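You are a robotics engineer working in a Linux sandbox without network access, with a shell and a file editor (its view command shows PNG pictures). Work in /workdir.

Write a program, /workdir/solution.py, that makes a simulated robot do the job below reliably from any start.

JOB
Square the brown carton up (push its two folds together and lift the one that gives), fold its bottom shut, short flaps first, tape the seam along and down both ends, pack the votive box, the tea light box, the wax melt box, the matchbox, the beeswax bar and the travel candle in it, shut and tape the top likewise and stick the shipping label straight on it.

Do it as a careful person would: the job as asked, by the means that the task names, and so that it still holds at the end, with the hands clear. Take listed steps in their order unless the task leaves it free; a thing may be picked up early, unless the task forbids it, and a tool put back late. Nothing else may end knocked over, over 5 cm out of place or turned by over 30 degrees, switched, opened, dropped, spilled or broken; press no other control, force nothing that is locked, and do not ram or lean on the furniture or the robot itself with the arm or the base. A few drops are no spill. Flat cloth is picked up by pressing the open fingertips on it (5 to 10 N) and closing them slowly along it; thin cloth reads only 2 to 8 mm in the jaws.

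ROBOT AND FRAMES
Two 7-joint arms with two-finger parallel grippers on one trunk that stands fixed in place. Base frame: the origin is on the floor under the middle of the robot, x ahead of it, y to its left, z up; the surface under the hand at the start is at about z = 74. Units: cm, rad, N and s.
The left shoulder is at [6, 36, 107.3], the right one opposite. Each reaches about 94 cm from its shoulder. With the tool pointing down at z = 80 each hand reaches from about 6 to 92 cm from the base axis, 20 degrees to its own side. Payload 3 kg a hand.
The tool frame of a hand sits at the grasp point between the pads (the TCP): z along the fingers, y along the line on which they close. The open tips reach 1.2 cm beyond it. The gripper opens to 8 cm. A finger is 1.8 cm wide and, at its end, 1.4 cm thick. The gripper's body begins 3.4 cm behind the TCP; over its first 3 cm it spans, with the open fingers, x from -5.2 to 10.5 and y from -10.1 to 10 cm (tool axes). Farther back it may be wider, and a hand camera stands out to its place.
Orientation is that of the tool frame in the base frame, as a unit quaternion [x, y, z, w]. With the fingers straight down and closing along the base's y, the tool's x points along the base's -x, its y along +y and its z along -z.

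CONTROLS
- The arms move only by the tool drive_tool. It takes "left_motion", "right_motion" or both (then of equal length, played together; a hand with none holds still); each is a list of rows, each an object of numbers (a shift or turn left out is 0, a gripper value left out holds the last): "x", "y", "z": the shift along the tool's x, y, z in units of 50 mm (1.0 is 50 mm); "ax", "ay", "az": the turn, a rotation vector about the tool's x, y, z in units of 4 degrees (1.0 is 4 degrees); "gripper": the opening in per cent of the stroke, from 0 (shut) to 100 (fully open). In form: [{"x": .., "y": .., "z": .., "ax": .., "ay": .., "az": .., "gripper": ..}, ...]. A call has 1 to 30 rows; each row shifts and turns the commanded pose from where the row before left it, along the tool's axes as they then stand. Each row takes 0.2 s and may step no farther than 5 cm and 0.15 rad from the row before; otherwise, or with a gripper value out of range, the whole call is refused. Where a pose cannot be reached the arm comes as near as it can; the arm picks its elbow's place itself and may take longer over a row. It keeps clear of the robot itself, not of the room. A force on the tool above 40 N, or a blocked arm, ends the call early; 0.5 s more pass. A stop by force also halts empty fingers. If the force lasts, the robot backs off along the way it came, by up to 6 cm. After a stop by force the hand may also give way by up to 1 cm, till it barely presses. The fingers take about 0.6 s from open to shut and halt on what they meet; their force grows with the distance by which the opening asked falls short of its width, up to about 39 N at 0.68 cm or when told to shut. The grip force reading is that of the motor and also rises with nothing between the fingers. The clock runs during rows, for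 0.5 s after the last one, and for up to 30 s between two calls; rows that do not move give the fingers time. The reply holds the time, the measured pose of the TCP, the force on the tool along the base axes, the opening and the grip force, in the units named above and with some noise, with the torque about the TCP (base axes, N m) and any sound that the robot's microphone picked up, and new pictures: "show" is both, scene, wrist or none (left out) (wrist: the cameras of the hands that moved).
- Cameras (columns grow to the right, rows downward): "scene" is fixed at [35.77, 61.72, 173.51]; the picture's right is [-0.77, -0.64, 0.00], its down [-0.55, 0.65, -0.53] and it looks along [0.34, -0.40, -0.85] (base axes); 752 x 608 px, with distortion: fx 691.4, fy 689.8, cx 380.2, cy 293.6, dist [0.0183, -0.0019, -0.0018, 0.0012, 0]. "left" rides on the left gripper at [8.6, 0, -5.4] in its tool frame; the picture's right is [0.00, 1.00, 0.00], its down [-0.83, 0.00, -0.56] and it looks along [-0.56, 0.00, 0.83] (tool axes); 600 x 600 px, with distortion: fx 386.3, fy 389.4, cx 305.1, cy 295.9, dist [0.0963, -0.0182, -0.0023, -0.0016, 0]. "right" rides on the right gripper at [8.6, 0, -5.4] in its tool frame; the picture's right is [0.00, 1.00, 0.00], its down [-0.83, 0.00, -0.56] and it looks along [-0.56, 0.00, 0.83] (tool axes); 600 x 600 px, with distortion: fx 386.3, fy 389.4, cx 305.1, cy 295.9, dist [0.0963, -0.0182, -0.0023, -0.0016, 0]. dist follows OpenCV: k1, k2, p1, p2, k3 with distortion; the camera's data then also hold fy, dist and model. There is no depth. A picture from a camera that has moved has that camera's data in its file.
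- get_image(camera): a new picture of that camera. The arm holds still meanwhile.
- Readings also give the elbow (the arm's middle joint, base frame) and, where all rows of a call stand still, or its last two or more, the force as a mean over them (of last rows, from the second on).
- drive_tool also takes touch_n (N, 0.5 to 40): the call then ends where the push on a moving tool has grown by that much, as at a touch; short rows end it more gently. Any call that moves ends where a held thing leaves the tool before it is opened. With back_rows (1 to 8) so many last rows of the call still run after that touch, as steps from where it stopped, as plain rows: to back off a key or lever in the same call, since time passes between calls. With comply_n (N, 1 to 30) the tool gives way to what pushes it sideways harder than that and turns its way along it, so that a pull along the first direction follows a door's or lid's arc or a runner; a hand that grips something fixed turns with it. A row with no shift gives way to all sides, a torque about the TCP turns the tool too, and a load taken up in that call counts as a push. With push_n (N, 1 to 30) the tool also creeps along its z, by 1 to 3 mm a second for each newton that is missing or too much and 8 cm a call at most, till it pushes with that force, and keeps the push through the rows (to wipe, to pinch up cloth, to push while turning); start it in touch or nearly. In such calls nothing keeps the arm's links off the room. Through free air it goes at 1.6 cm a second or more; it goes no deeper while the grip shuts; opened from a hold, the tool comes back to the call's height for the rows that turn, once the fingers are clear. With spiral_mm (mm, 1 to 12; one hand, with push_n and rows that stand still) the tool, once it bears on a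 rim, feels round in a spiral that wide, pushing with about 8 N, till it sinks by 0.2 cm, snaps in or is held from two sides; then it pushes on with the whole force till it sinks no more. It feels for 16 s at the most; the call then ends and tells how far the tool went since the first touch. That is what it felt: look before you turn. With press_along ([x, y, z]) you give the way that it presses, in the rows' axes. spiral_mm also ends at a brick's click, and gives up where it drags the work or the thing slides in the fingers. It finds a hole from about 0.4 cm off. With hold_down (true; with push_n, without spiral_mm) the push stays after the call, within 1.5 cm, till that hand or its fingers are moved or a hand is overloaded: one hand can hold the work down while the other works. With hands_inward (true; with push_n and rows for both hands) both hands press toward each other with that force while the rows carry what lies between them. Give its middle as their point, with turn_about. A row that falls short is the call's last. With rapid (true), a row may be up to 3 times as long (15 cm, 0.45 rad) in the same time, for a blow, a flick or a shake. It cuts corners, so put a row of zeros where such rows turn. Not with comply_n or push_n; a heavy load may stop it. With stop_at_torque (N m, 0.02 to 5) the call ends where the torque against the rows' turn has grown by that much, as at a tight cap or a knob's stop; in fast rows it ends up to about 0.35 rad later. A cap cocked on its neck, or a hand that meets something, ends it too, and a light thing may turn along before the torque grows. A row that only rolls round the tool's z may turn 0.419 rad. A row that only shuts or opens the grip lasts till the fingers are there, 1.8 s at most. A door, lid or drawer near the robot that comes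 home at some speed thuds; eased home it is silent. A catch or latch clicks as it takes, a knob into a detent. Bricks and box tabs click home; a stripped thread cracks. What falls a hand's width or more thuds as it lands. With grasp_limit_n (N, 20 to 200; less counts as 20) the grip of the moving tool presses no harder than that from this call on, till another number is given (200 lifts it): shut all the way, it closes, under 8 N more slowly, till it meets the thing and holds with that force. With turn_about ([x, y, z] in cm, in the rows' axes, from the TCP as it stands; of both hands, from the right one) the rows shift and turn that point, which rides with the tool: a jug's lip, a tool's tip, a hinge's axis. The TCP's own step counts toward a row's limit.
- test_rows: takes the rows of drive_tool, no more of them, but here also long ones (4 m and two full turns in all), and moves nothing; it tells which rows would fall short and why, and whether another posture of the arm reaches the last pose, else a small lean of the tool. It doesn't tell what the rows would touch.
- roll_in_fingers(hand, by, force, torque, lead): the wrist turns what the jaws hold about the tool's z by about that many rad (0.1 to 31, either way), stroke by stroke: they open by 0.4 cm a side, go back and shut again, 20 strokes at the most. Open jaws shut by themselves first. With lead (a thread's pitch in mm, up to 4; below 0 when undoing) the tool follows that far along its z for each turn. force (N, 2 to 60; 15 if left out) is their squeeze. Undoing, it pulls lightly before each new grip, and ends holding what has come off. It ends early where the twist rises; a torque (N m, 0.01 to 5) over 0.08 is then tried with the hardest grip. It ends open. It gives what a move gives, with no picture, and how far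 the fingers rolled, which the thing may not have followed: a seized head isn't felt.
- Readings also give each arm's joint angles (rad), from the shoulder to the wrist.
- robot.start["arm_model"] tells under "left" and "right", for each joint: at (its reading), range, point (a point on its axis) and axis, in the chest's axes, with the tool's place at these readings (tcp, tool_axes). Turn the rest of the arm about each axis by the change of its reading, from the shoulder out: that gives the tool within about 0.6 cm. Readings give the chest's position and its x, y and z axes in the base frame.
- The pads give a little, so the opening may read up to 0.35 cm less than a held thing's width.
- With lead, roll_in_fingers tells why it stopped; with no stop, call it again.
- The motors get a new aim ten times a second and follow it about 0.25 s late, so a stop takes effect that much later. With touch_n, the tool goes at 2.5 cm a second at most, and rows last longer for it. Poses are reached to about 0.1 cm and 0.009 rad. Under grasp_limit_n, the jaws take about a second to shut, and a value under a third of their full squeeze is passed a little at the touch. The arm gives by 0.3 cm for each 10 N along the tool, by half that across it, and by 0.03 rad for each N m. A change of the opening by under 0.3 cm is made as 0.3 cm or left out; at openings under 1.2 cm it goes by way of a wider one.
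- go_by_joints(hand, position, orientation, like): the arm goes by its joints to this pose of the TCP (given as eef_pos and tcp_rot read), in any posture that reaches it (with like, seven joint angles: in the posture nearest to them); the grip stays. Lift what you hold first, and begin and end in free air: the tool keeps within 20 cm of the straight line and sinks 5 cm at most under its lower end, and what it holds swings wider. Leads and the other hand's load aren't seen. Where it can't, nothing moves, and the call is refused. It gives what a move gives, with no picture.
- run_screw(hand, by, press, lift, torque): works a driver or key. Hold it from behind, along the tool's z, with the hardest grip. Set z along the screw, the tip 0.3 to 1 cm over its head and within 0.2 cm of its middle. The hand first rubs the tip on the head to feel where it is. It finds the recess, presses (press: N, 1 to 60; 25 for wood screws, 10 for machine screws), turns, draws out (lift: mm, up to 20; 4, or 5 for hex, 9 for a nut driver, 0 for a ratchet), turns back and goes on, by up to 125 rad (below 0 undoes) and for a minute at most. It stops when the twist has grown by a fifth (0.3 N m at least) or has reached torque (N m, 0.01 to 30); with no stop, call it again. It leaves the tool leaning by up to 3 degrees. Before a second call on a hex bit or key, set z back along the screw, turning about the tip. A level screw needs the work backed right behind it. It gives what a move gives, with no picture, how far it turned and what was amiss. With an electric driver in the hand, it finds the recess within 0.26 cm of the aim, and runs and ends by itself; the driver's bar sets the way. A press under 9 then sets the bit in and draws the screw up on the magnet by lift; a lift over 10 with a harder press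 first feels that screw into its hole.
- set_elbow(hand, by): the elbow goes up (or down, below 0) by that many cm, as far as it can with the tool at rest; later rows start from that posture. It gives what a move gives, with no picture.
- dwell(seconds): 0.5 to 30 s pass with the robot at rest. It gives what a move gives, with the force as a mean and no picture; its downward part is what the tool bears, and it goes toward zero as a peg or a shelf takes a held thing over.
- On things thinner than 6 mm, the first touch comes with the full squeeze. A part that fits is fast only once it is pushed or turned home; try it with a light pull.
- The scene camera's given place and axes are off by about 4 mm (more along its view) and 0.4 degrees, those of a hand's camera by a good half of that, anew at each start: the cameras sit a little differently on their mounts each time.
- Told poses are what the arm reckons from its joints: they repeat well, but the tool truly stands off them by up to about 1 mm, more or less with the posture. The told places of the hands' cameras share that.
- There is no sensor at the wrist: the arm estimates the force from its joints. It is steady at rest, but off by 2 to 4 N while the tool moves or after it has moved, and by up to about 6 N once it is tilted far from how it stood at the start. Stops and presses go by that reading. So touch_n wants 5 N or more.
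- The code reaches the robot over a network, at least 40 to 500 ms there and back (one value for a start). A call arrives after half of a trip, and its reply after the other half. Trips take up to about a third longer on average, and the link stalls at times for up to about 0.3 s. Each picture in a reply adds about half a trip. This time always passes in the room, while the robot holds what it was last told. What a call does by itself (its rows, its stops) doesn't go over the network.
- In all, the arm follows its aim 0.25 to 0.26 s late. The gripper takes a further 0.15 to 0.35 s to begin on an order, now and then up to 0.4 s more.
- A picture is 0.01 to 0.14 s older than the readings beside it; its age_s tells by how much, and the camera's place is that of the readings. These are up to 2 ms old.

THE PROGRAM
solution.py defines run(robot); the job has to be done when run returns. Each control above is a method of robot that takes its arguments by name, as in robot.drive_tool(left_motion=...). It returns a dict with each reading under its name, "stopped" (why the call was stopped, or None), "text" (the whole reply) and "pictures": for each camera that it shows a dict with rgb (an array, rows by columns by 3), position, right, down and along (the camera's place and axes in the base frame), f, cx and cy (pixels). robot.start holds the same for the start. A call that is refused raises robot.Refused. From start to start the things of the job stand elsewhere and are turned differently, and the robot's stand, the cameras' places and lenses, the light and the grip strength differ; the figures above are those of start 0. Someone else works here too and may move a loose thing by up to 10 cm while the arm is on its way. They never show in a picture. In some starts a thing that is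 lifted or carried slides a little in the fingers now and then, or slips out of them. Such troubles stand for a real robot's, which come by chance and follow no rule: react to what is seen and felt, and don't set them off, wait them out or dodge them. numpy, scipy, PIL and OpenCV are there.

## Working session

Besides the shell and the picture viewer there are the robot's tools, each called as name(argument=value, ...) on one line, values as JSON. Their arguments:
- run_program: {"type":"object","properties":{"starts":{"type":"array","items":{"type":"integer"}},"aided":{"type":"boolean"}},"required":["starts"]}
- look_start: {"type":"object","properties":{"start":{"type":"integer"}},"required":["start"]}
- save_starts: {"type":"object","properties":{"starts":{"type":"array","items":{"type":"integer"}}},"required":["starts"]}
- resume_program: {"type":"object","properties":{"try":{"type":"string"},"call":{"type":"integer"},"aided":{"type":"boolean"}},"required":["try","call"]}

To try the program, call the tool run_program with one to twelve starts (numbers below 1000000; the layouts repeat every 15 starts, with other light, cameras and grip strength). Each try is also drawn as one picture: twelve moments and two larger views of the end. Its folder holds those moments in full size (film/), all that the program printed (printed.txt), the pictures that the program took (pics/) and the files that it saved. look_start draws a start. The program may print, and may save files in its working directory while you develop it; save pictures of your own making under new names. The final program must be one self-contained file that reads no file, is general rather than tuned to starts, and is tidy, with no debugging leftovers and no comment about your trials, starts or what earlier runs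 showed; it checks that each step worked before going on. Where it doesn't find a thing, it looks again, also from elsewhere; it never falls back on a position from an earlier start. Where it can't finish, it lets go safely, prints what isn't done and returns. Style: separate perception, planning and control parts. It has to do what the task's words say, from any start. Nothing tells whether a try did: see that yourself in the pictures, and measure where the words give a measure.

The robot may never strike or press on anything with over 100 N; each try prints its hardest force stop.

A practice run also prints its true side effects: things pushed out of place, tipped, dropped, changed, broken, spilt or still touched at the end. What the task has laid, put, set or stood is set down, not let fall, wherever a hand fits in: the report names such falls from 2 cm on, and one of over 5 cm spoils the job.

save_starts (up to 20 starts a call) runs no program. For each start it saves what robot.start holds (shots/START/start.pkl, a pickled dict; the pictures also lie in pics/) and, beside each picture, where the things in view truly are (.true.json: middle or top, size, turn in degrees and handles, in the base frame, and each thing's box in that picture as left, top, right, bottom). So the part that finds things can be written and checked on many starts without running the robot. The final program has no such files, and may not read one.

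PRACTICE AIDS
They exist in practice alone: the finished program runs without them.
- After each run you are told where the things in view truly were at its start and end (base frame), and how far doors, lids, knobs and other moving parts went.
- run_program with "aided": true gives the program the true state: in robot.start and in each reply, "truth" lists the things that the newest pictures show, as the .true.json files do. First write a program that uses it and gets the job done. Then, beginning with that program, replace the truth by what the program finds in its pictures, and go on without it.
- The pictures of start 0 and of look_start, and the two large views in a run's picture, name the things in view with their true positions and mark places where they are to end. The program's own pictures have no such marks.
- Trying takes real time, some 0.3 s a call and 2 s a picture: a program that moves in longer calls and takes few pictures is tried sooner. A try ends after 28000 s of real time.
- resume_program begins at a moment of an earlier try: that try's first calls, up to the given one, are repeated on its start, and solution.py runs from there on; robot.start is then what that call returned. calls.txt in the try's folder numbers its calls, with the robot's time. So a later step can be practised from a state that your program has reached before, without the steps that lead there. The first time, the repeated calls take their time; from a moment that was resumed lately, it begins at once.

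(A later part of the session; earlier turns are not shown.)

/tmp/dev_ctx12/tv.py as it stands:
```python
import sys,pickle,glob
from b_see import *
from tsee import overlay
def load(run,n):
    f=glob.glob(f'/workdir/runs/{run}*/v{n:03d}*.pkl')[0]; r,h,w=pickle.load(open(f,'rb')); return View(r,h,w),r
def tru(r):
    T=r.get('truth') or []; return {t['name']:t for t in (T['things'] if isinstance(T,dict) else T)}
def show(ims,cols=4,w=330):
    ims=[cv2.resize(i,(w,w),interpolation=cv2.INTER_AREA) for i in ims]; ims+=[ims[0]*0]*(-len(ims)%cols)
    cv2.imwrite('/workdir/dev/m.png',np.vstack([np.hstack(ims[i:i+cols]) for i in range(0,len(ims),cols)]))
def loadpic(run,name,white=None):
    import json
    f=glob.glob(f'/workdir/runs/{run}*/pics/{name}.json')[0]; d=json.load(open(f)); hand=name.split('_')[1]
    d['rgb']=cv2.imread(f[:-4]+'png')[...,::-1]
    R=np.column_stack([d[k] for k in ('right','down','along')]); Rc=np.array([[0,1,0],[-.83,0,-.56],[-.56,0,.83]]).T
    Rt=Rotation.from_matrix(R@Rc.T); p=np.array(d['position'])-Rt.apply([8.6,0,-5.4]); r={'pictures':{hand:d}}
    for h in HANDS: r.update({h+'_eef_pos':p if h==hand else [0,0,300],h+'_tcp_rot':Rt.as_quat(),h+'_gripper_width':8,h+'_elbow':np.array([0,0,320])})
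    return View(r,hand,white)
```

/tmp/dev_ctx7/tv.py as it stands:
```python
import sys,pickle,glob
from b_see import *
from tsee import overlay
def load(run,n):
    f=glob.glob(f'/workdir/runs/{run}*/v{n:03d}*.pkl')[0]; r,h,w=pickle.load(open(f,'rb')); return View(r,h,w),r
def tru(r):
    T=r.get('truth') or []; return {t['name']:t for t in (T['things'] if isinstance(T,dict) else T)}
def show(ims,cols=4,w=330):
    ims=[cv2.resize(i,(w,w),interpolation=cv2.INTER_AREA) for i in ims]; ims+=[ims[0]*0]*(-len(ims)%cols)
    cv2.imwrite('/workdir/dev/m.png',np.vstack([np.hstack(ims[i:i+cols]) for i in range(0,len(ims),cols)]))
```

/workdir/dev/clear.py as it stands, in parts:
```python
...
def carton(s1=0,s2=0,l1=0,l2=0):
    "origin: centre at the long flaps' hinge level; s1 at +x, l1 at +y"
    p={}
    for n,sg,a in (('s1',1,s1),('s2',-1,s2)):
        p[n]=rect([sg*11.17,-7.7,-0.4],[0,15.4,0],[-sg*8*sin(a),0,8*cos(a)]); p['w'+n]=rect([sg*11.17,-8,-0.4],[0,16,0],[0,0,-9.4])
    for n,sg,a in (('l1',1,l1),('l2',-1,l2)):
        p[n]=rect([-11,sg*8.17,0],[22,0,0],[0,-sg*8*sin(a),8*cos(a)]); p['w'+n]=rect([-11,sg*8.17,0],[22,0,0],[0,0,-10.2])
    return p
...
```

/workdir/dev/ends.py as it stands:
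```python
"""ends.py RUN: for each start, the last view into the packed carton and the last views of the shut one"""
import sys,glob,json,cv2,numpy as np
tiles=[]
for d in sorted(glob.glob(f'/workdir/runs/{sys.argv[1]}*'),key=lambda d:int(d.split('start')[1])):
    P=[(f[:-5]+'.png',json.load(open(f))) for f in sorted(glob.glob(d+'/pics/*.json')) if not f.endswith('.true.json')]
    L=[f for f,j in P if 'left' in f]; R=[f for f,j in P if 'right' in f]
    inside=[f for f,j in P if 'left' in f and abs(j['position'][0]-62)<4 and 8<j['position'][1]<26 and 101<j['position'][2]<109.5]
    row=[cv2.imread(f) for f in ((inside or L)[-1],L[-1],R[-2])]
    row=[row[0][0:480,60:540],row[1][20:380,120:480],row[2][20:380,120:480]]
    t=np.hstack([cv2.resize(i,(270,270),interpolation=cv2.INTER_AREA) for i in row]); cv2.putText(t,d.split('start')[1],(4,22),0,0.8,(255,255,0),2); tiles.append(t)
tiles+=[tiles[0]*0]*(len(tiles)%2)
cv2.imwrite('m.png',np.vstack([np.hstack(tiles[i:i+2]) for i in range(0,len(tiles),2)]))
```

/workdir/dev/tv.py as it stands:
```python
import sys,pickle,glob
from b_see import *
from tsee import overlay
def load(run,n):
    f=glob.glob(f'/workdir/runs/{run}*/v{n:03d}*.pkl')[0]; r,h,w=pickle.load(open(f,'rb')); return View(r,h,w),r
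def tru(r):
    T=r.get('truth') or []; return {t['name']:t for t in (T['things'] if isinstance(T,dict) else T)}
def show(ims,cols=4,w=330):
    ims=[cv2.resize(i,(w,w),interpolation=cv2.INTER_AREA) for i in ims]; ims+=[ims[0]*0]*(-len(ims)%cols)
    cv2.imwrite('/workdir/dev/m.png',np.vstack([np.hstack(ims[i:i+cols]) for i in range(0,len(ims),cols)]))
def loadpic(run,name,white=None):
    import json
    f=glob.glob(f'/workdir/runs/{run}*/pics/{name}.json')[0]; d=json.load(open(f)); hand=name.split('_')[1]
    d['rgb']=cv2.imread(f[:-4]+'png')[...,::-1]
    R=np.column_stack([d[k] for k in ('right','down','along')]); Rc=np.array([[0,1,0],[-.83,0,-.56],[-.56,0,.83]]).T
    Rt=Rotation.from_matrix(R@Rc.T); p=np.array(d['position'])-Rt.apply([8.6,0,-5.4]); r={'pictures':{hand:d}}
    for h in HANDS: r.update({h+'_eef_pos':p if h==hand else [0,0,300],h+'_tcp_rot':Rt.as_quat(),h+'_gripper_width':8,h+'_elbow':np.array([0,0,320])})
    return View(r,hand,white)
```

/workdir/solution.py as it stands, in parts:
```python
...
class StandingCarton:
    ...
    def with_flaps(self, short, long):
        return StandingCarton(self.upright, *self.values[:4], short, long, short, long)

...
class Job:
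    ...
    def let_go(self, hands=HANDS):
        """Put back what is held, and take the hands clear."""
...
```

```bash
cd /workdir/dev; ./lg 100; python ends.py 100
```

```text
== 100_start89
 [0] find: end 57.5;  [15] lay: !22 carry<move_good: stopped in row 4 (left hand): the held thing left the tool;  FAILED@22 stopped in row 4 (left hand): the held thing left the tool; the comman move_good:2032 carry:2020 travel:1275;  L[88.2,27.8,83.5]F[-1,-1,0]w3.9 R[44.0,-35.9,110.0]F[0,1,2]w8.0;  FAILED@33 stopped in row 8 (left hand): the force on the tool changed by as much move_good:2030 pick:2017 grasp_good:1778;  L[87.0,25.6,78.3]F[-2,0,2]w6.9 R[44.0,-35.9,110.0]F[0,1,1]w8.0;  [76] square: drag [-6.  3.]; C@89 q0.83 63.3,-2.3,-5,3 e-0.5,-0.3,0,1; C114 64,-6,-5 s43; sunk0.31; slid-0.0,-0.1; C139 63,-9,-4 s80;  [139] stand: C143 63,-9,-4 s80; C159 63,8,0 s80;  [159] shut: C163 63,8,1 s80; ~|touch; |top; c-0.2 |near; P1 P3 |cut; C@257 q0.81 63.5,7.0,-7,87,88,86,89,83 e-0.5,-0.3,0 th88 ; whole1 tails[1, 1];  [261] put:  [263] turn: C@267 q0.84 63.4,7.0,-7,87,87,84,89,83 e-0.5,-0.3,0 th88 ;  [287] pack: tea0.6;  [450] shut: ~|touch; |top; c0.1 |near; P1 P4 |cut; slide-0.6,-1q0.9; ~whole1 tails[1, 1];  [557] stick:  [596] get: ~C@604 q0.81 61.3,6.6,-2,92,84,84,90,84 e-0.5,-0.2,1 th88 ; label off [0.6 0.1 0. ] 0.2;  [606] put: 

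== 100_start90
 [0] find: end 68.0;  [11] lay:  [11] square: C39 69,-5,23 s45; sunk0.32; slid-0.1,-0.0; C64 70,-7,23 s81;  [64] stand: C68 70,-7,23 s81; C85 64,8,1 s80;  [85] shut: C89 64,8,1 s80; |touch; |top; c-0.1 |near; P4 P6 |cut; whole1 tails[1, 1];  [186] put:  [188] turn:  [213] pack: !275 set_down<pack_good<pack: stopped in row 11 (left hand): the arm was blocked (forearm on something outside);  [357] shut: |touch; |top; c-0.0 |near; P-1 P6 |cut; slide-0.2,-7q1.0; ~whole1 tails[1, 1];  [464] stick:  [506] get: ~label off [-0.1  0.6  0. ] 1.0;  [516] put: 

== 100_start91
 [0] find: end 68.0;  [12] lay:  [12] square: drag [-12.   0.]; C50 61,-4,0 s43; sunk0.31; slid-0.0,-0.0; C74 61,-6,0 s80;  [74] stand: C@78 q0.88 61.2,-6.4,-0,82 e0.5,0.0,-0,1; C95 63,8,-0 s80;  [95] shut: C99 63,8,-0 s80; |touch; |top; c0.0 |near; P-1 P4 |cut; whole1 tails[1, 1];  [195] put:  [197] turn:  [222] pack: tea0.6;  FAILED@272 the goods are not where they were seen pack_good:2091 pick:2012;  L[69.9,55.8,84.6]F[0,-1,-1]w7.9 R[44.0,-36.0,110.0]F[-1,0,0]w8.0;  [373] shut: C@416 q1.00 62.9,8.9,1,91,83,87,90,92 e0.2,0.5,1 th88 ; |touch; |top; c0.1 |near; P1 P4 |cut; ~whole1 tails[1, 1];  [482] stick:  [518] get: ~label off [ 0.1 -0.1  0. ] 0.3;  [528] put: 

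== 100_start92
 [0] find: end 67.5;  [12] lay:  [12] square: drag [-8.  3.]; C49 66,-2,12 s44; sunk0.29; sunk0.73; slid0.0,-0.0; C74 66,-4,13 s81;  [74] stand: C78 66,-4,13 s81; C95 62,9,1 s80;  [95] shut: C99 62,9,1 s80; ~|touch; |top; c0.1 |near; P1 P4 |cut; ~whole1 tails[1, 1];  [201] put:  [203] turn:  [227] pack:  FAILED@341 the goods are not where they were seen pack_good:2091 ready_grip:2083 move_good:2030 pick:2012;  L[83.9,47.6,83.1]F[-1,1,1]w8.0 R[44.0,-36.0,110.0]F[-1,-2,0]w8.0;  [402] shut: ~|touch; |top; c-0.1 |near; P-1 P3 |cut; ~whole1 tails[1, 1];  [511] stick:  [546] get: ~label off [-0.3  0.   0. ] -0.0;  [556] put: 

== 100_start93
 [0] find: end 58.0;  [11] lay:  [29] square: drag [0. 3.]; C67 73,-5,9 s45; sunk0.31; slid0.0,-0.1; C91 74,-7,10 s81;  [91] stand: C95 74,-7,10 s81; ~C114 63,8,1 s81;  [114] shut: C118 63,8,1 s81; |touch;w2.5rw2.5 |top; c-0.0 |near; P-0 P3 |cut; slide-0.6,-0q1.0; whole1 tails[1, 1];  [214] put:  [216] turn:  [240] pack:  [425] shut: |touch;w2.5rw2.5 |top; c0.1 |near; P0 P5 |cut; ~whole1 tails[1, 1];  [533] stick:  [570] get: ~label off [0.3 0.  0. ] 0.3;  [580] put: 

== 100_start94
 [0] find: end 57.0;  [13] lay:  [32] square: drag [-8.  0.]; C70 59,-16,-8 s42; sunk0.32; slid-0.1,-0.1; C94 59,-18,-8 s80;  [94] stand: C98 59,-18,-8 s80; C114 63,8,0 s79;  [114] shut: C118 63,8,0 s79; ~|touch;w2.4rw2.4r |top; c-0.1 |near; P1 P5 |cut; ~whole1 tails[1, 1];  [217] put:  [219] turn:  [243] pack: !306 set_down<pack_good<pack: stopped in row 11 (left hand): the arm was blocked (forearm on something outside); bee e-0.5,-0.3,1;  [427] shut: ~|touch;w2.4rw2.5 |top; c0.0 |near; P2 P4 |cut; ~C@533 q0.81 62.9,6.7,-0,92,83,82,90,85 e-0.5,-0.0,-0 th88 ; whole1 tails[1, 1];  [537] stick:  [574] get: ~label off [ 0.2 -0.1  0. ] -0.7;  [584]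 put: 
```

View /workdir/dev/m.png

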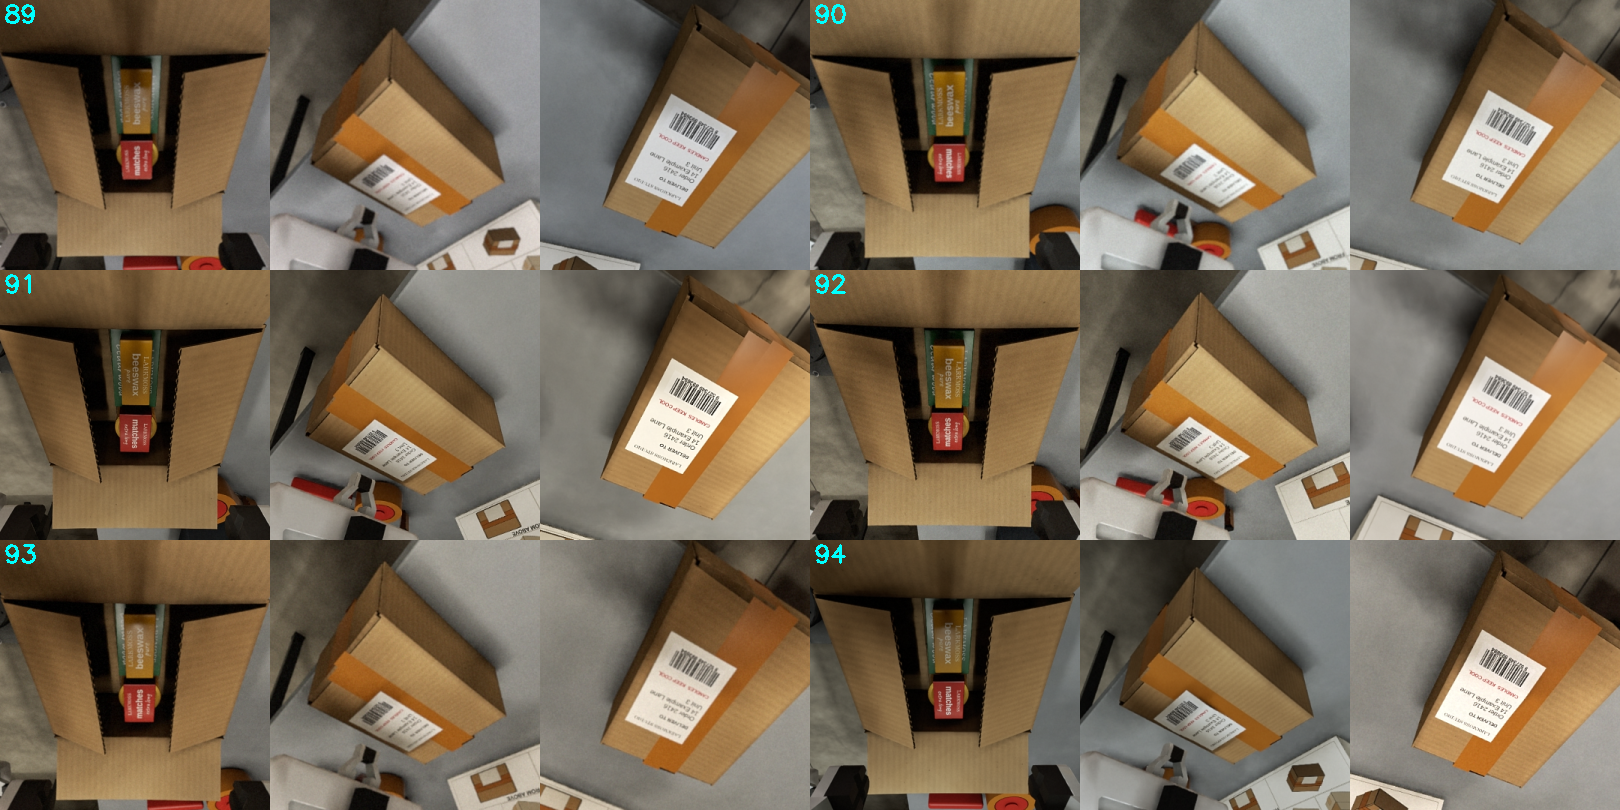

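```bash
cd /workdir/runs; grep -l "forearm" 09[5-9]*/log.txt 100*/log.txt 2>/dev/null; grep -o "![0-9]* [a-z_<]*: [^;]*blocked[^;]*" 09[5-9]*/log.txt 100*/log.txt | cut -c1-200; sed -n '270,280p' 100_start90/calls.txt | cut -c1-300; grep -n "def set_down" -A32 ../dev/d_control.py; grep -n "^SLOTS" -A10 ../dev/*.py | head -30
```

```text
095_start46/log.txt
095_start49/log.txt
096_start57/log.txt
096_start59/log.txt
096_start61/log.txt
098_start87/log.txt
100_start90/log.txt
100_start94/log.txt
095_start46/log.txt:!281 set_down<pack_good<pack: stopped in row 11 (left hand): the arm was blocked (forearm on something outside)
095_start49/log.txt:!295 set_jaw<set_down<pack_good: stopped in row 1 (left hand): the arm was blocked (forearm on something outside)
096_start57/log.txt:!319 set_down<pack_good<pack: stopped in row 11 (left hand): the arm was blocked (forearm on something outside)
096_start59/log.txt:!388 set_down<pack_good<pack: stopped in row 11 (left hand): the arm was blocked (forearm on something outside)
096_start61/log.txt:!281 set_down<pack_good<pack: stopped in row 11 (left hand): the arm was blocked (forearm on something outside)
098_start87/log.txt:!470 set_down<pack_good<pack: stopped in row 11 (left hand): the arm was blocked (forearm on something outside)
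100_start90/log.txt:!275 set_down<pack_good<pack: stopped in row 11 (left hand): the arm was blocked (forearm on something outside)
100_start94/log.txt:!306 set_down<pack_good<pack: stopped in row 11 (left hand): the arm was blocked (forearm on something outside)
270 519.7 s drive_tool
271 520.6 s drive_tool
272 520.8 s get_image
273 523.3 s drive_tool
274 526.4 s drive_tool
275 529.5 s drive_tool
276 530.9 s drive_tool
277 532.3 s drive_tool
278 534.2 s drive_tool
279 534.4 s get_image
280 535.6 s drive_tool
630:def set_down(arms, name, goal, feel=True):
631-    """Lower the held good till it bears on what is under it, and let it go."""
632-    arms.travel({LEFT: [goal.at_height(min(arms.aim[LEFT].p[2], goal.p[2] + 4.5))]}, step=2)
633-    if not holds(arms, name):
634-        raise Failed(f"the {name} slipped out of the fingers")
635-    if not arms.follow({LEFT: [goal.shifted(0.5 * Z)]}, step=0.4, touch_n=10) and feel:
636-        arms.follow({LEFT: [goal.shifted(-0.8 * Z)]}, step=0.12, touch_n=7)
637-    if arms.pose(LEFT).p[2] > goal.p[2] + 1.2:
638-        say(f"high{arms.pose(LEFT).p[2] - goal.p[2]:.1f}")  #D
639-        arms.press(LEFT, [arms.aim[LEFT]] * 12, 14, -Z)
640-    say(f"{name[:3]}{arms.pose(LEFT).p[2] - goal.p[2]:.1f}")  #D
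641-    arms.set_jaw(LEFT, arms.jaw(LEFT) + 1.5)
642-
643-
644-def push_aside(arms, floor):
645-    """Push the box just set down to the right wall, where the hand has no room to set it."""
646-    R = arms.aim[LEFT].R
647-    start, end = Pose(floor.at(0, 5.0, 4.2), R), Pose(floor.at(0, 1.2, 4.2), R)
648-    arms.move(LEFT, start.shifted(2.5 * Z).opened(0), start, step=1)
649-    arms.move(LEFT, end, step=0.5)
650-    arms.move(LEFT, end.shifted(floor.R[:, 1] + Z), end.shifted(floor.R[:, 1] + 5 * Z), step=1)
651-
652-
653-def take_label(arms, label):
654-    """Pinch the label's free end and peel it off the feeder."""
655-    forward, pinch = label.R[:, 0], label_pinch(label)
656-    arms.travel({RIGHT: [pinch.shifted(-5 * forward - 0.5 * Z)]})
657-    arms.move(RIGHT, pinch.shifted(-0.5 * Z), pinch, step=1)
658-    arms.set_jaw(RIGHT, 0)
659-    rep(arms, "label")  #D
660-    arms.shift(RIGHT, -2 * forward + 2 * Z, step=0.4)
661-    arms.shift(RIGHT, -5 * forward + 14 * Z, step=1)
662-
../dev/c_plan.py:285:SLOTS = {TEA: (-0.8, 0.0, 25, 2.0), VOTIVE: (3.7, 0.0, 28, 0.0), CANDLE: (-4.4, 3.4, -5, 0.0),
../dev/c_plan.py-286-         WAX: (3.1, 4.2, 18, 0.0), MATCHES: (-4.0, 7.1, 0, 0.0), BEESWAX: (3.3, 7.0, 10, 0.0)}
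../dev/c_plan.py-287-
../dev/c_plan.py-288-
../dev/c_plan.py-289-def slot_pose(carton, name):
../dev/c_plan.py-290-    return carton.floor * Pose.level(0, *SLOTS[name][:2], 90)
../dev/c_plan.py-291-
../dev/c_plan.py-292-
../dev/c_plan.py-293-def grip_on(name, tilt, offset=0.0, turn=0.0, roll=0.0):
../dev/c_plan.py-294-    """The hand in the frame of a good, opened a little wider: leaning back from its camera by `tilt`, sideways by `roll`."""
../dev/c_plan.py-295-    length, width, height = SIZE[name]
--
../dev/final_v1.py:807:SLOTS = {TEA: (-0.8, 0.0, 25, 2.0), VOTIVE: (3.7, 0.0, 28, 0.0), CANDLE: (-4.2, 3.4, -5, 0.0),
../dev/final_v1.py-808-         WAX: (3.2, 4.2, 18, 0.0), MATCHES: (-4.0, 7.1, 0, 0.0), BEESWAX: (3.3, 7.0, 10, 0.0)}
../dev/final_v1.py-809-
../dev/final_v1.py-810-
../dev/final_v1.py-811-def slot_pose(carton, name):
../dev/final_v1.py-812-    return carton.floor * Pose.level(0, *SLOTS[name][:2], 90)
../dev/final_v1.py-813-
../dev/final_v1.py-814-
../dev/final_v1.py-815-def grip_on(name, tilt, offset=0.0, turn=0.0, roll=0.0):
../dev/final_v1.py-816-    """The hand in the frame of a good, opened a little wider: leaning back from its camera by `tilt`, sideways by `roll`."""
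../dev/final_v1.py-817-    length, width, height = SIZE[name]
--
../dev/steps.py:329:SLOTS = {TEA: (-0.8, 0.0, 25, 2.0), VOTIVE: (3.7, 0.0, 28, 0.0), CANDLE: (-4.2, 3.4, -5, 0.0),
../dev/steps.py-330-         WAX: (3.2, 4.2, 18, 0.0), MATCHES: (-4.0, 7.1, 0, 0.0), BEESWAX: (3.3, 7.0, 10, 0.0)}
../dev/steps.py-331-
../dev/steps.py-332-
../dev/steps.py-333-def hand_gap(pose, jaw, points):
../dev/steps.py-334-    """The least distance from the hand's parts to any of the points."""
```

```bash
cd /workdir/dev; sed -n 1,215p d_control.py
```

```text
from c_plan import *  #D
from b_see import reported_pose  #D
from dbg2 import *  #D


# ======================================================================================================================
# Control: pose-level moves on top of the robot's controls, and the skills that are made of them
# ======================================================================================================================

class Arms:
    """Both hands. `aim` is the pose that each was last told, from which the next rows start."""

    def __init__(self, robot):
        self.robot, self.reply, self.sounds = robot, robot.start, []
        self.aim = {hand: self.pose(hand) for hand in HANDS}

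    def call(self, control, **arguments):
        """Call a control of the robot and note what the microphone picked up."""
        try:
            reply = getattr(self.robot, control)(**arguments)
        except self.robot.Refused as why:
            raise Stopped(f"{control} was refused: {why}") from why
        finally:  #D
            count(control)  #D
        for line in reply["text"].splitlines():
            if line.startswith("heard:"):
                self.sounds += line[len("heard:"):].replace(",", " ").split()
        return reply

    def pose(self, hand):
        return reported_pose(self.reply, hand)

    def force(self, hand):
        return np.array(self.reply[hand + "_force"], float)

    def torque(self, hand):
        return np.array(self.reply[hand + "_torque"], float)

    def jaw(self, hand):
        return self.reply[hand + "_gripper_width"]

    def grip_force(self, hand):
        return self.reply[hand + "_finger_force"]

    def heard(self):
        """The sounds since this was last asked."""
        sounds, self.sounds = self.sounds, []
        return sounds

    def picture(self, hand):
        """A new picture, together with the latest readings."""
        return {**self.reply, **self.call("get_image", camera=hand)}

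    def forget_aim(self, hand):
        self.aim[hand] = self.pose(hand)

    def _rows(self, hand, poses):
        rows, last = [], self.aim[hand]
        for pose in poses:
            shift = last.local(pose.p) / 5
            spin = Rotation.from_matrix(last.R.T @ pose.R).as_rotvec() / math.radians(4)
            row = dict(zip(("x", "y", "z", "ax", "ay", "az"), map(float, np.r_[shift, spin])))
            if pose.jaw is not None:
                row["gripper"] = float(np.clip(pose.jaw * 12.5, 0, 100))
            rows.append(row)
            last = pose
        return rows

    def _fill(self, ways, step, turn):
        """Subdivide the hands' waypoints alike, so that no row is longer than asked."""
        filled, last = {hand: [] for hand in ways}, dict(self.aim)
        for k in range(max(map(len, ways.values()))):
            goal = {hand: way[min(k, len(way) - 1)] for hand, way in ways.items()}
            rows = max(math.ceil(max(np.linalg.norm(goal[h].p - last[h].p) / step,
                                     turn_between(last[h].R, goal[h].R) / turn, 1) - 1e-6) for h in ways)
            for hand in ways:
                filled[hand] += [between(last[hand], goal[hand], (i + 1) / rows) for i in range(rows)]
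            last = goal
        return filled

    def follow(self, ways, step=4.0, turn=7.5, **options):
        """Drive each hand through its waypoints; gives why that ended early, or None."""
        ways = self._fill(ways, step, turn)
        for first in range(0, max(map(len, ways.values())), 30):
            part = {hand: way[first:first + 30] for hand, way in ways.items()}
            self.reply = self.call("drive_tool", **{h + "_motion": self._rows(h, w) for h, w in part.items()}, **options)
            why = self.reply["stopped"] or next((line for line in self.reply["text"].splitlines() if "out of reach" in line), None)
            for hand, way in part.items():
                self.aim[hand] = self.pose(hand) if why or "push_n" in options else way[-1].opened(None)
            if why:
                note(self, why)  #D
                return why
        return None

    def drive(self, ways, **options):
        """As follow, where an early end is a failure."""
        why = self.follow(ways, **options)
        if why:
            raise Stopped(why)

    def move(self, hand, *poses, **options):
        self.drive({hand: list(poses)}, **options)

    def shift(self, hand, by, **options):
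        self.move(hand, self.aim[hand].shifted(by), **options)

    def press(self, hand, poses, force, toward, **options):
        """Follow the poses while pushing in a base-frame direction."""
        along = [float(v) for v in self.aim[hand].R.T @ unit(toward)]
        self.move(hand, *poses, push_n=force, press_along=along, **options)

    def ease(self, hand, pose, slack):
        """Go gently to a pose. A touch on the way is a failure, unless the hand is within `slack` of it by then."""
        why = self.follow({hand: [pose]}, step=0.5, touch_n=10)
        if why and self.aim[hand].apart(pose, 3) > slack:
            raise Stopped(why)

    def travel(self, ways, **options):
        """A move through free air that ends exactly at its goals."""
        self.drive(ways, **options)
        for hand in ways:
            self.forget_aim(hand)
        off = {hand: way[-1:] for hand, way in ways.items() if way[-1].apart(self.aim[hand]) > 0.2}
        if off:
            self.drive(off)
        for hand, way in ways.items():
            if way[-1].apart(self.pose(hand)) > 1:
                self.forget_aim(hand)
                raise Stopped(f"the {hand} hand does not reach {np.round(way[-1].p)}")

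    def swing(self, ways, **options):
        """As travel, with the wrists turning toward the first waypoints the way that they can."""
        self.travel({hand: swing_over(hand, self.aim[hand], way[0]) + way[1:] for hand, way in ways.items()}, **options)

    def reaches(self, hand, poses):
        """Whether the arm could go through these poses from its present posture."""
        return "fall short" not in self.call("test_rows", **{hand + "_motion": self._rows(hand, poses)})["text"]

    def _go_by_joints(self, hand, pose, posture):
        try:
            self.reply = self.call("go_by_joints", hand=hand, position=pose.p.tolist(),
                                   orientation=Rotation.from_matrix(pose.R).as_quat().tolist(), like=np.radians(posture).tolist())
        except Stopped as why:
            note(self, why)  #D
            return self.swing({hand: [pose]})
        self.forget_aim(hand)
        if self.reply["stopped"]:
            raise Stopped(self.reply["stopped"])

    def jump(self, hand, pose, posture=None):
        """Take the empty hand through high, free air to a pose, and the arm to a posture: a plain one if none is given.

        A twisted arm swings wide as it unwinds, so it does that on its own side.
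        """
        if posture is None and np.degrees(np.abs(self.reply[hand + "_joint angles"]))[[2, 4]].max() > 75:
            say("~", end="")  #D
            self.follow({hand: [Pose(PARK[hand].p, self.aim[hand].R)]})
            self._go_by_joints(hand, PARK[hand], plain_posture(hand, PARK[hand]))
        self._go_by_joints(hand, pose, posture or plain_posture(hand, pose))
        if pose.jaw is not None and abs(self.jaw(hand) - pose.jaw) > 0.5:
            self.set_jaw(hand, pose.jaw)

    def set_jaw(self, hand, width, **options):
        self.follow({hand: [self.aim[hand].opened(width)]}, **options)

    def rise(self, height, hands=HANDS):
        """Lift the hands that are below that height, and draw them in a little if they are stretched out."""
        ways = {}
        for hand in hands:
            if self.aim[hand].p[2] < height - 1:
                ways[hand] = [within_reach(hand, self.aim[hand].at_height(height), 3)]
        why = ways and self.follow(ways)
        if why and self.reply["stopped"]:
            raise Stopped(why)


def drag_flat_carton(arms, carton, by):
    """Slide the flat carton under the open fingertips of the left hand."""
    pose = Pose(carton.middle * [1, 1, 0] + (TABLE + 1.3 + TIP) * Z, tool_axes(-Z, -carton.axis), 8)
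    arms.swing({LEFT: [pose.shifted(15 * Z), pose.shifted(0.5 * Z)]})
    arms.press(LEFT, [arms.aim[LEFT]] * 8, 14, -Z)
    arms.press(LEFT, [arms.aim[LEFT].shifted(by)], 14, -Z, step=0.5)
    arms.shift(LEFT, 3 * Z, step=1)


def open_folds(arms, carton, fingers, by):
    """Push the folds together, lift the right one, slide the carton `by`, and take its walls up to square."""
    axis, across = carton.axis, carton.across

    def raise_fold(start, end, force):
        way = [arms.aim[RIGHT].shifted(carton.fold(skew) - carton.fold(start)) for skew in sweep(start, end, 2)]
        arms.press(RIGHT, way, force, across)
        if (arms.aim[RIGHT].p - way[-1].p) @ across > 3.5:
            raise Failed("the fold slipped off the fingers")

    def at_fold(skew):
        lane = (fingers[RIGHT].p - carton.hinge) @ axis
        return Pose(carton.fold(skew) + by + lane * axis - across + (0.6 - ramp(skew, 50, 80)) * Z, fingers[RIGHT].R)

    outside = {hand: pose.shifted(0.35 * SIDE[hand] * across) for hand, pose in fingers.items()}
    arms.travel({hand: [pose.shifted(2 * Z)] for hand, pose in outside.items()})
    arms.drive({hand: [pose] for hand, pose in outside.items()}, step=0.4)
    arms.drive({LEFT: [fingers[LEFT].shifted(-0.3 * across)], RIGHT: [fingers[RIGHT].shifted(1.3 * across)]}, step=0.5)
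    skew = carton.skew
    if skew < 6:
        arms.press(RIGHT, [arms.aim[RIGHT]] * 12, 29, across)
        arms.press(RIGHT, [arms.aim[RIGHT].shifted(2 * Z)], 29, across, step=0.15)
        skew = 8.5
    raise_fold(skew, max(skew + 2, 22), 16)
    raise_fold(max(skew + 2, 22), 46, 9)
    arms.shift(LEFT, 0.3 * Z, step=0.2)
    arms.drive({hand: [arms.aim[hand].shifted(by)] for hand in HANDS}, step=1)
    upright = arms.aim[LEFT]
    arms.move(LEFT, *[upright.turned(axis, -tilt, upright.at(-0.9, 0, TIP)).shifted(max(0, 1.8 * sin(tilt) - 0.25) * Z - 1.2 * sin(tilt) * across)
                      for tilt in sweep(0, 28, 4)])
```

```bash
cd /workdir/dev; cat last.py; ls ../runs/100_start90 | head -100 | tr '\n' ' '; cat > t_.py <<'EOF'
import pickle,glob,numpy as np
for run,n in (('100_start90',275),('100_start94',306),('098_start87',470),('096_start61',281),('096_start57',319)):
    fs=sorted(glob.glob(f'/workdir/runs/{run}/v*l.pkl'))
    for f in fs:
        k=int(f.split('/v')[-1][:3])
        if n-5<=k<=n+5:
            r=pickle.load(open(f,'rb'))
            r=r if isinstance(r,dict) else r[0]
            print(run,k,np.round(r['left_eef_pos'],1),np.round(r['left_tcp_rot'],2),r['left_gripper_width'],r['left_elbow'],np.degrees(r['left_joint angles']).round())
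EOF
./rp t_.py
```

```text
"""last.py RUN n1 n2 ... [cols w]: montage of kept views"""
from tv import *
run=sys.argv[1]; fs=sorted(glob.glob(f'/workdir/runs/{run}*/v*.pkl')); print([f.split('/')[-1][1:-4] for f in fs] if len(fs)<40 else '')
sel=[f for k in sys.argv[2].split(',') for f in ([fs[int(k[1:])]] if k[0]=='i' else [g for g in fs if g.split('/')[-1][1:4]==k.zfill(3)])]
ims=[]
for f in sel:
    r,h,w=pickle.load(open(f,'rb')); ims.append(np.ascontiguousarray(r['pictures'][h]['rgb'][...,::-1]))
show(ims,*map(int,sys.argv[3:]))
calls.txt film film.png log.txt pics printed.txt solution.py state0.pkl state11.pkl state186.pkl state188.pkl state213.pkl state357.pkl state464.pkl state506.pkl state516.pkl state64.pkl state85.pkl v002r.pkl v004r.pkl v007l.pkl v009l.pkl v011l.pkl v013l.pkl v015r.pkl v017l.pkl v018r.pkl v035l.pkl v039r.pkl v042l.pkl v043r.pkl v060l.pkl v064r.pkl v066l.pkl v068r.pkl v071l.pkl v072r.pkl v082l.pkl v085r.pkl v087l.pkl v089r.pkl v091l.pkl v092r.pkl v099l.pkl v102r.pkl v104l.pkl v105r.pkl v123r.pkl v125r.pkl v128r.pkl v132r.pkl v135r.pkl v166r.pkl v170r.pkl v178l.pkl v182r.pkl v185l.pkl v188r.pkl v190l.pkl v192r.pkl v197l.pkl v198r.pkl v211l.pkl v213r.pkl v215l.pkl v217r.pkl v220l.pkl v221r.pkl v229l.pkl v233r.pkl v236l.pkl v238l.pkl v245l.pkl v254l.pkl v258l.pkl v260r.pkl v263l.pkl v265l.pkl v272l.pkl v279l.pkl v283l.pkl v285l.pkl v291l.pkl v298l.pkl v302l.pkl v304l.pkl v310l.pkl v317l.pkl v321l.pkl v323l.pkl v329l.pkl v336l.pkl v340l.pkl v343l.pkl v350l.pkl v357l.pkl v361l.pkl v363r.pkl v366l.pkl v367r.pkl 100_start90 272 [63.7 11.7 97.8] [ 0.69  0.68  0.17 -0.17] 4.72 [26.11, 27.61, 131.58] [ 17.  28.  16.  94. -32.  77. -47.]
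100_start90 279 [ 64.2  11.5 101. ] [ 0.68  0.69  0.17 -0.17] 6.22 [25.6, 27.5, 132.01] [ 18.  26.  15.  91. -30.  80. -48.]
100_start94 303 [63.4 11.2 97.9] [ 0.68  0.7   0.17 -0.17] 4.7 [25.82, 26.78, 131.59] [ 21.  28.  12.  94. -29.  78. -46.]
100_start94 310 [ 63.8  11.  100.9] [ 0.68  0.7   0.17 -0.16] 6.2 [25.18, 27.0, 132.2] [ 21.  26.  12.  92. -28.  80. -47.]
098_start87 466 [64.2 11.8 97.8] [ 0.69  0.68  0.17 -0.17] 4.71 [26.2, 27.3, 131.41] [ 18.  28.  14.  93. -31.  77. -47.]
098_start87 474 [ 64.6  11.5 100.8] [ 0.69  0.69  0.17 -0.17] 6.21 [25.71, 27.31, 131.89] [ 19.  27.  14.  91. -30.  80. -49.]
096_start61 278 [62.9 12.5 97.9] [ 0.68  0.69  0.17 -0.17] 4.7 [24.61, 26.7, 132.51] [ 24.  25.   6.  98. -28.  75. -48.]
096_start61 285 [ 63.3  12.3 100.9] [ 0.68  0.69  0.17 -0.17] 6.21 [24.08, 27.01, 133.0] [ 24.  24.   7.  95. -27.  78. -49.]
096_start57 316 [63.5 11.3 97.8] [ 0.69  0.69  0.17 -0.17] 4.72 [26.01, 27.4, 131.69] [ 18.  27.  14.  94. -31.  77. -46.]
096_start57 323 [ 63.9  11.  101. ] [ 0.68  0.69  0.17 -0.17] 6.23 [25.41, 27.19, 132.1] [ 19.  26.  14.  91. -30.  80. -47.]
```

```bash
cd /workdir/dev; ./lg 098_start80; ls ../runs/098_start80 | tr '\n' ' '; cat build.py; grep -n "def restore" -B2 -A28 dbg2.py; grep -n "def stage" -A22 dbg2.py
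```

```text
== 098_start80
 [0] find: end 68.0; C@12 q1.00 73.5,7.0,-0,2 e0.5,-0.0,-0,0;  [12] lay:  [33] square: C@37 q0.95 73.4,7.0,-0,3 e0.5,-0.0,-0,1; drag [-12.  -2.]; C@47 q0.86 61.7,5.1,-1,3 e0.5,-0.0,-1,1; C71 60,-7,-1 s44; sunk0.32; slid-0.1,-0.0; C95 60,-10,-0 s80;  [95] stand: C99 60,-10,-1 s80; C@115 q0.88 63.7,8.0,0,78,-1,2,0,-7 e0.5,0.1,0 th80 ;  [115] shut: C@119 q0.88 63.6,7.9,-0,78,-1,2,1,-8 e0.5,0.1,-0 th80 ; ~C@134 q0.70 64.0,8.1,-4,86,78,2,78,-3 e0.4,0.2,-0 th87 ; !146 set_jaw<shut_long_flaps<shut<shut_and_tape: right hand out of reach, approached as far as the arm can: row 1 (row 1: the arm can't take that pose from this posture; short by ; C@155 q0.82 63.9,8.3,-6,88,92,93,90,89 e0.2,0.8,0 th88 ; !165 approach<start_tape: stopped in row 13 (right hand): the held thing left the tool;  FAILED@165 stopped in row 13 (right hand): the held thing left the tool; the comm start_tape:2225 approach:1557 travel:1258;  L[61.7,7.8,93.8]F[-3,1,24]w7.9 R[81.0,5.2,105.8]F[0,3,0]w0.0;  FAILED@165 the gun has slipped out of the fingers put_gun_back:2214;  L[61.7,7.8,93.8]F[-3,1,24]w7.9 R[81.0,5.2,105.8]F[0,3,0]w0.0; !166 rise<let_go<shut_and_tape: stopped in row 1 (right hand): the held thing left the tool; C@169 q0.71 63.9,8.3,-6,88,75,2,78,-23 e0.2,0.9,0 th88 ; gun@171 unseen; gun@173 unseen; gun@175 unseen; gun@177 unseen; stray 90,17,-125 n0;  FAILED@181 the tape gun lies out of reach start_tape:2222 pick_gun:2196;  L[61.7,7.8,93.8]F[-4,2,24]w7.9 R[80.4,-8.4,107.0]F[-1,0,0]w8.0; gun@184 unseen; gun@186 unseen; gun@188 unseen; gun@190 unseen; stray 90,17,-124 n0;  FAILED@194 the tape gun lies out of reach start_tape:2222 pick_gun:2196;  L[61.7,7.8,93.8]F[-4,3,25]w7.9 R[80.4,-8.5,107.1]F[-1,0,-1]w8.0; gun@196 unseen; gun@198 unseen; gun@200 unseen; gun@202 unseen;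 stray 90,17,-124 n0;  FAILE

calls.txt film film.png log.txt pics printed.txt solution.py state0.pkl state115.pkl state12.pkl state33.pkl state95.pkl v003r.pkl v005r.pkl v008l.pkl v010l.pkl v012l.pkl v016l.pkl v024l.pkl v033l.pkl v035l.pkl v037r.pkl v045l.pkl v047r.pkl v049l.pkl v050r.pkl v067l.pkl v071r.pkl v073l.pkl v074r.pkl v091l.pkl v095r.pkl v097l.pkl v099r.pkl v102l.pkl v103r.pkl v112l.pkl v115r.pkl v117l.pkl v119r.pkl v121l.pkl v122r.pkl v129l.pkl v134r.pkl v136l.pkl v137r.pkl v155r.pkl v157r.pkl v159r.pkl v163r.pkl v169r.pkl v171r.pkl v173r.pkl v175r.pkl v177r.pkl v179r.pkl v181r.pkl v184r.pkl v186r.pkl v188r.pkl v190r.pkl v192r.pkl v194r.pkl v196r.pkl v198r.pkl v200r.pkl v202r.pkl v204r.pkl v206r.pkl v209r.pkl v211r.pkl v213r.pkl v215r.pkl v217r.pkl v219r.pkl v224l.pkl v226r.pkl v229l.pkl v230r.pkl v247r.pkl v249r.pkl v251r.pkl v253r.pkl v255r.pkl v257r.pkl v259r.pkl v262r.pkl v264r.pkl v266r.pkl v268r.pkl v270r.pkl v272r.pkl v275r.pkl v277r.pkl v279r.pkl v281r.pkl v283r.pkl v285r.pkl v287r.pkl v289r.pkl v291r.pkl v293r.pkl v295r.pkl v297r.pkl v300r.pkl v302r.pkl v304r.pkl v306r.pkl v308r.pkl v310r.pkl v315l.pkl v317r.pkl v320l.pkl v321r.pkl v338r.pkl v340r.pkl v342r.pkl v344r.pkl v346r.pkl v348r.pkl v350r.pkl v353r.pkl v355r.pkl v357r.pkl v359r.pkl v361r.pkl v363r.pkl v365r.pkl v367r.pkl v369r.pkl v371r.pkl v373r.pkl v375r.pkl v378r.pkl v380r.pkl v382r.pkl v384r.pkl v386r.pkl v388r.pkl v390r.pkl v392r.pkl v394r.pkl v396r.pkl v398r.pkl v400r.pkl v405l.pkl v407r.pkl v410l.pkl v411r.pkl v428r.pkl v430r.pkl v432r.pkl v434r.pkl v436r.pkl v438r.pkl v440r.pkl v442r.pkl v444r.pkl v446r.pkl v448r.pkl v450r.pkl v452r.pkl v455r.pkl v457r.pkl v459r.pkl v461r.pkl v463r.pkl v465r.pkl v467r.pkl v469r.pkl v471r.pkl v473r.pkl v475r.pkl v477r.pkl v480r.pkl v482r.pkl v484r.pkl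 v486r.pkl v488r.pkl v490r.pkl what0.pkl what115.pkl what12.pkl what33.pkl what95.pkl """build.py [final] [key=value ...] -> /workdir/solution.py"""
import sys,re,os
os.chdir('/workdir/dev'); final='final' in sys.argv; out=[]
for f in ['a_core','b_see','c_plan']+([] if final else ['dbg2'])+['d_control','e_job']:
    L=[l for l in open(f+'.py').read().split('\n') if not (l.endswith('#D') and (final or l.startswith('from ')))]
    out.append('\n'.join(L).strip('\n'))
s='\n\n\n'.join(out)+'\n'
if not final: s+=''.join(f"DBG[{a.split('=')[0]!r}] = {a.split('=',1)[1]}\n" for a in sys.argv[1:])
open('/workdir/solution.py','w').write(s); compile(s,'solution','exec'); print(len(s.split('\n')),'lines')
63-    if isinstance(v, dict): return {k: unplain(x) for k, x in v.items()}
64-    return globals()[v[0]](*v[1:]) if isinstance(v, tuple) else v
65:def restore(job, steps):
66-    if not DBG['resume']: return steps
67-    folder, n = DBG['resume']; DBG['calls'] = n
68-    job.__dict__.update(unplain(pickle.load(open(f'/workdir/runs/{folder}/state{n}.pkl', 'rb'))))
69-    what = pickle.load(open(f'/workdir/runs/{folder}/what{n}.pkl', 'rb'))
70-    return steps[[s[0] for s in steps].index(what):]
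51:def stage(job, what):
52-    say(f"\n[{DBG['calls']}] {what.split()[0]}:", end=' ')
53-    pickle.dump({k: plain(v) for k, v in job.__dict__.items() if k not in ('arms', 'put_back', 'carton_views')}, open(f"state{DBG['calls']}.pkl", 'wb'))
54-    DBG.setdefault('stages', []).append(what); pickle.dump(what, open(f"what{DBG['calls']}.pkl", 'wb'))
55-    return DBG['until'] is not None and DBG['until'] in what
56-def plain(v):
57-    if isinstance(v, dict): return {k: plain(x) for k, x in v.items()}
58-    if isinstance(v, Pose): return ('Pose', v.p, v.R)
59-    if isinstance(v, LyingCarton): return ('LyingCarton', *v.values)
60-    if isinstance(v, StandingCarton): return ('StandingCarton', v.upright, *v.values)
61-    return v
62-def unplain(v):
63-    if isinstance(v, dict): return {k: unplain(x) for k, x in v.items()}
64-    return globals()[v[0]](*v[1:]) if isinstance(v, tuple) else v
65-def restore(job, steps):
66-    if not DBG['resume']: return steps
67-    folder, n = DBG['resume']; DBG['calls'] = n
68-    job.__dict__.update(unplain(pickle.load(open(f'/workdir/runs/{folder}/state{n}.pkl', 'rb'))))
69-    what = pickle.load(open(f'/workdir/runs/{folder}/what{n}.pkl', 'rb'))
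70-    return steps[[s[0] for s in steps].index(what):]
```

```bash
cd /workdir/dev; python build.py resume="('098_start80',115)" until="'turn'"; cat >> ../solution.py <<'EOF'
_restore=restore
def restore(job,steps):
    steps=_restore(job,steps); job.gun_astray=True; job.carton=job.carton.with_flaps(90,60); job.let_go(); return steps
EOF
```

```text
2398 lines
```

resume_program(try="098_start80", call=169, aided=true)

```text
start 80: the program ran to its end; ended at 477 s after 81 calls; force stops 0; side effects: none; picture: runs/101_start80/film.png
truly, at the start (base frame, cm): brown carton middle [73.0, 18.0, 74.2], turned -90.0 degrees; votive box middle [61.6, 35.3, 76.1], turned 82.0 degrees; brown carton inside top [68.5, 18.0, 82.3], turned -90.0 degrees; tea light box middle [67.4, 52.5, 75.7], turned 165.0 degrees; wax melt box middle [83.0, 57.3, 75.4], turned -156.0 degrees; matchbox middle [76.6, 33.6, 74.9], turned -75.0 degrees; beeswax bar middle [91.4, 19.4, 75.1], turned -45.0 degrees; travel candle middle [56.2, 49.1, 75.8], turned -73.0 degrees; shipping label middle [77.5, -34.0, 81.5], turned -90.0 degrees; brown carton back bottom flap middle [63.9, 2.0, 75.1], turned to 0.0 degrees (shut 90.0, open 0.0); brown carton right bottom flap middle [64.3, -1.0, 74.5], turned to -0.0 degrees (shut 90.0, open 0.0); brown carton back wall middle [73.0, 2.0, 75.1], turned to 178.0 degrees (shut 90.0, open 0.0); brown carton right wall middle [73.0, -1.0, 74.5], turned to 2.0 degrees (shut 90.0, open 0.0); brown carton front bottom flap middle [63.9, 18.0, 74.2], turned to 0.0 degrees (shut 90.0, open 0.0); brown carton left bottom flap middle [64.3, 21.0, 74.8], turned to 0.0 degrees (shut 90.0, open 0.0); red tape gun middle [73.9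, -19.1, 76.9], turned 10.0 degrees
truly, at the end (base frame, cm): brown carton middle [63.1, 15.9, 87.1], turned 174.0 degrees; votive box middle [61.6, 35.3, 76.1], turned 82.0 degrees; tea light box middle [67.4, 52.5, 75.7], turned 165.0 degrees; wax melt box middle [83.0, 57.3, 75.4], turned -156.0 degrees; matchbox middle [76.6, 33.6, 74.9], turned -75.0 degrees; beeswax bar middle [58.2, 59.7, 75.1], turned -120.0 degrees; travel candle middle [56.2, 49.1, 75.8], turned -73.0 degrees; shipping label middle [77.5, -34.0, 81.5], turned -90.0 degrees; brown carton front bottom flap middle [62.7, 12.6, 94.7], turned to 53.1 degrees (shut 90.0, open 0.0); brown carton left bottom flap middle [69.1, 7.2, 91.9], turned to 88.8 degrees (shut 90.0, open 0.0); brown carton left wall middle [73.1, 6.7, 87.1], turned to 87.7 degrees (shut 90.0, open 0.0); red tape gun middle [89.3, 17.1, 76.9], turned -125.0 degrees; brown carton back bottom flap middle [61.2, 2.9, 94.7], turned to 53.1 degrees (shut 90.0, open 0.0); brown carton front top flap middle [63.1, 15.9, 78.0], turned to -0.5 degrees (shut 90.0, open 0.0); brown carton right bottom flap middle [54.9, 8.3, 91.9], turned to 88.8 degrees (shut 90.0, open 0.0); brown carton left top flap middle [73.0, 6.7, 78.4], turned to 1.4 degrees (shut 90.0, open 0.0)
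truly, parts that move: brown carton back bottom flap turns from 90 (shut) to 0 (open) degrees: 0 at the start, -2.6 to 90.3 on the way, 53.1 at the end; brown carton right bottom flap turns from 90 (shut) to 0 (open) degrees: -0 at the start, -0 to 122.5 on the way, 88.8 at the end; brown carton back wall turns from 90 (shut) to 0 (open) degrees: 178 at the start, 45 to 178 on the way, 92.3 at the end; brown carton right wall turns from 90 (shut) to 0 (open) degrees: 2 at the start, 2 to 135 on the way, 87.7 at the end; brown carton front bottom flap turns from 90 (shut) to 0 (open) degrees: 0 at the start, -1.5 to 90.3 on the way, 53.1 at the end; brown carton left bottom flap turns from 90 (shut) to 0 (open) degrees: 0 at the start, 0 to 119.1 on the way, 88.8 at the end; brown carton left wall turns from 90 (shut) to 0 (open) degrees: 2 at the start, 2 to 109.9 on the way, 87.7 at the end; brown carton left top flap turns from 90 (shut) to 0 (open) degrees: 0 at the start, 0 to 1.4 on the way, 1.4 at the end
Trying again: the tape gun lies out of reach
Trying again: the tape gun lies out of reach
Trying again: the tape gun lies out of reach
Stopped: the tape gun lies out of reach. Not done: shut and tape the bottom; put the tape gun aside; turn the carton over; pack the goods; shut and tape the top; stick the label on; get the label straight; put the tape gun back.
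```

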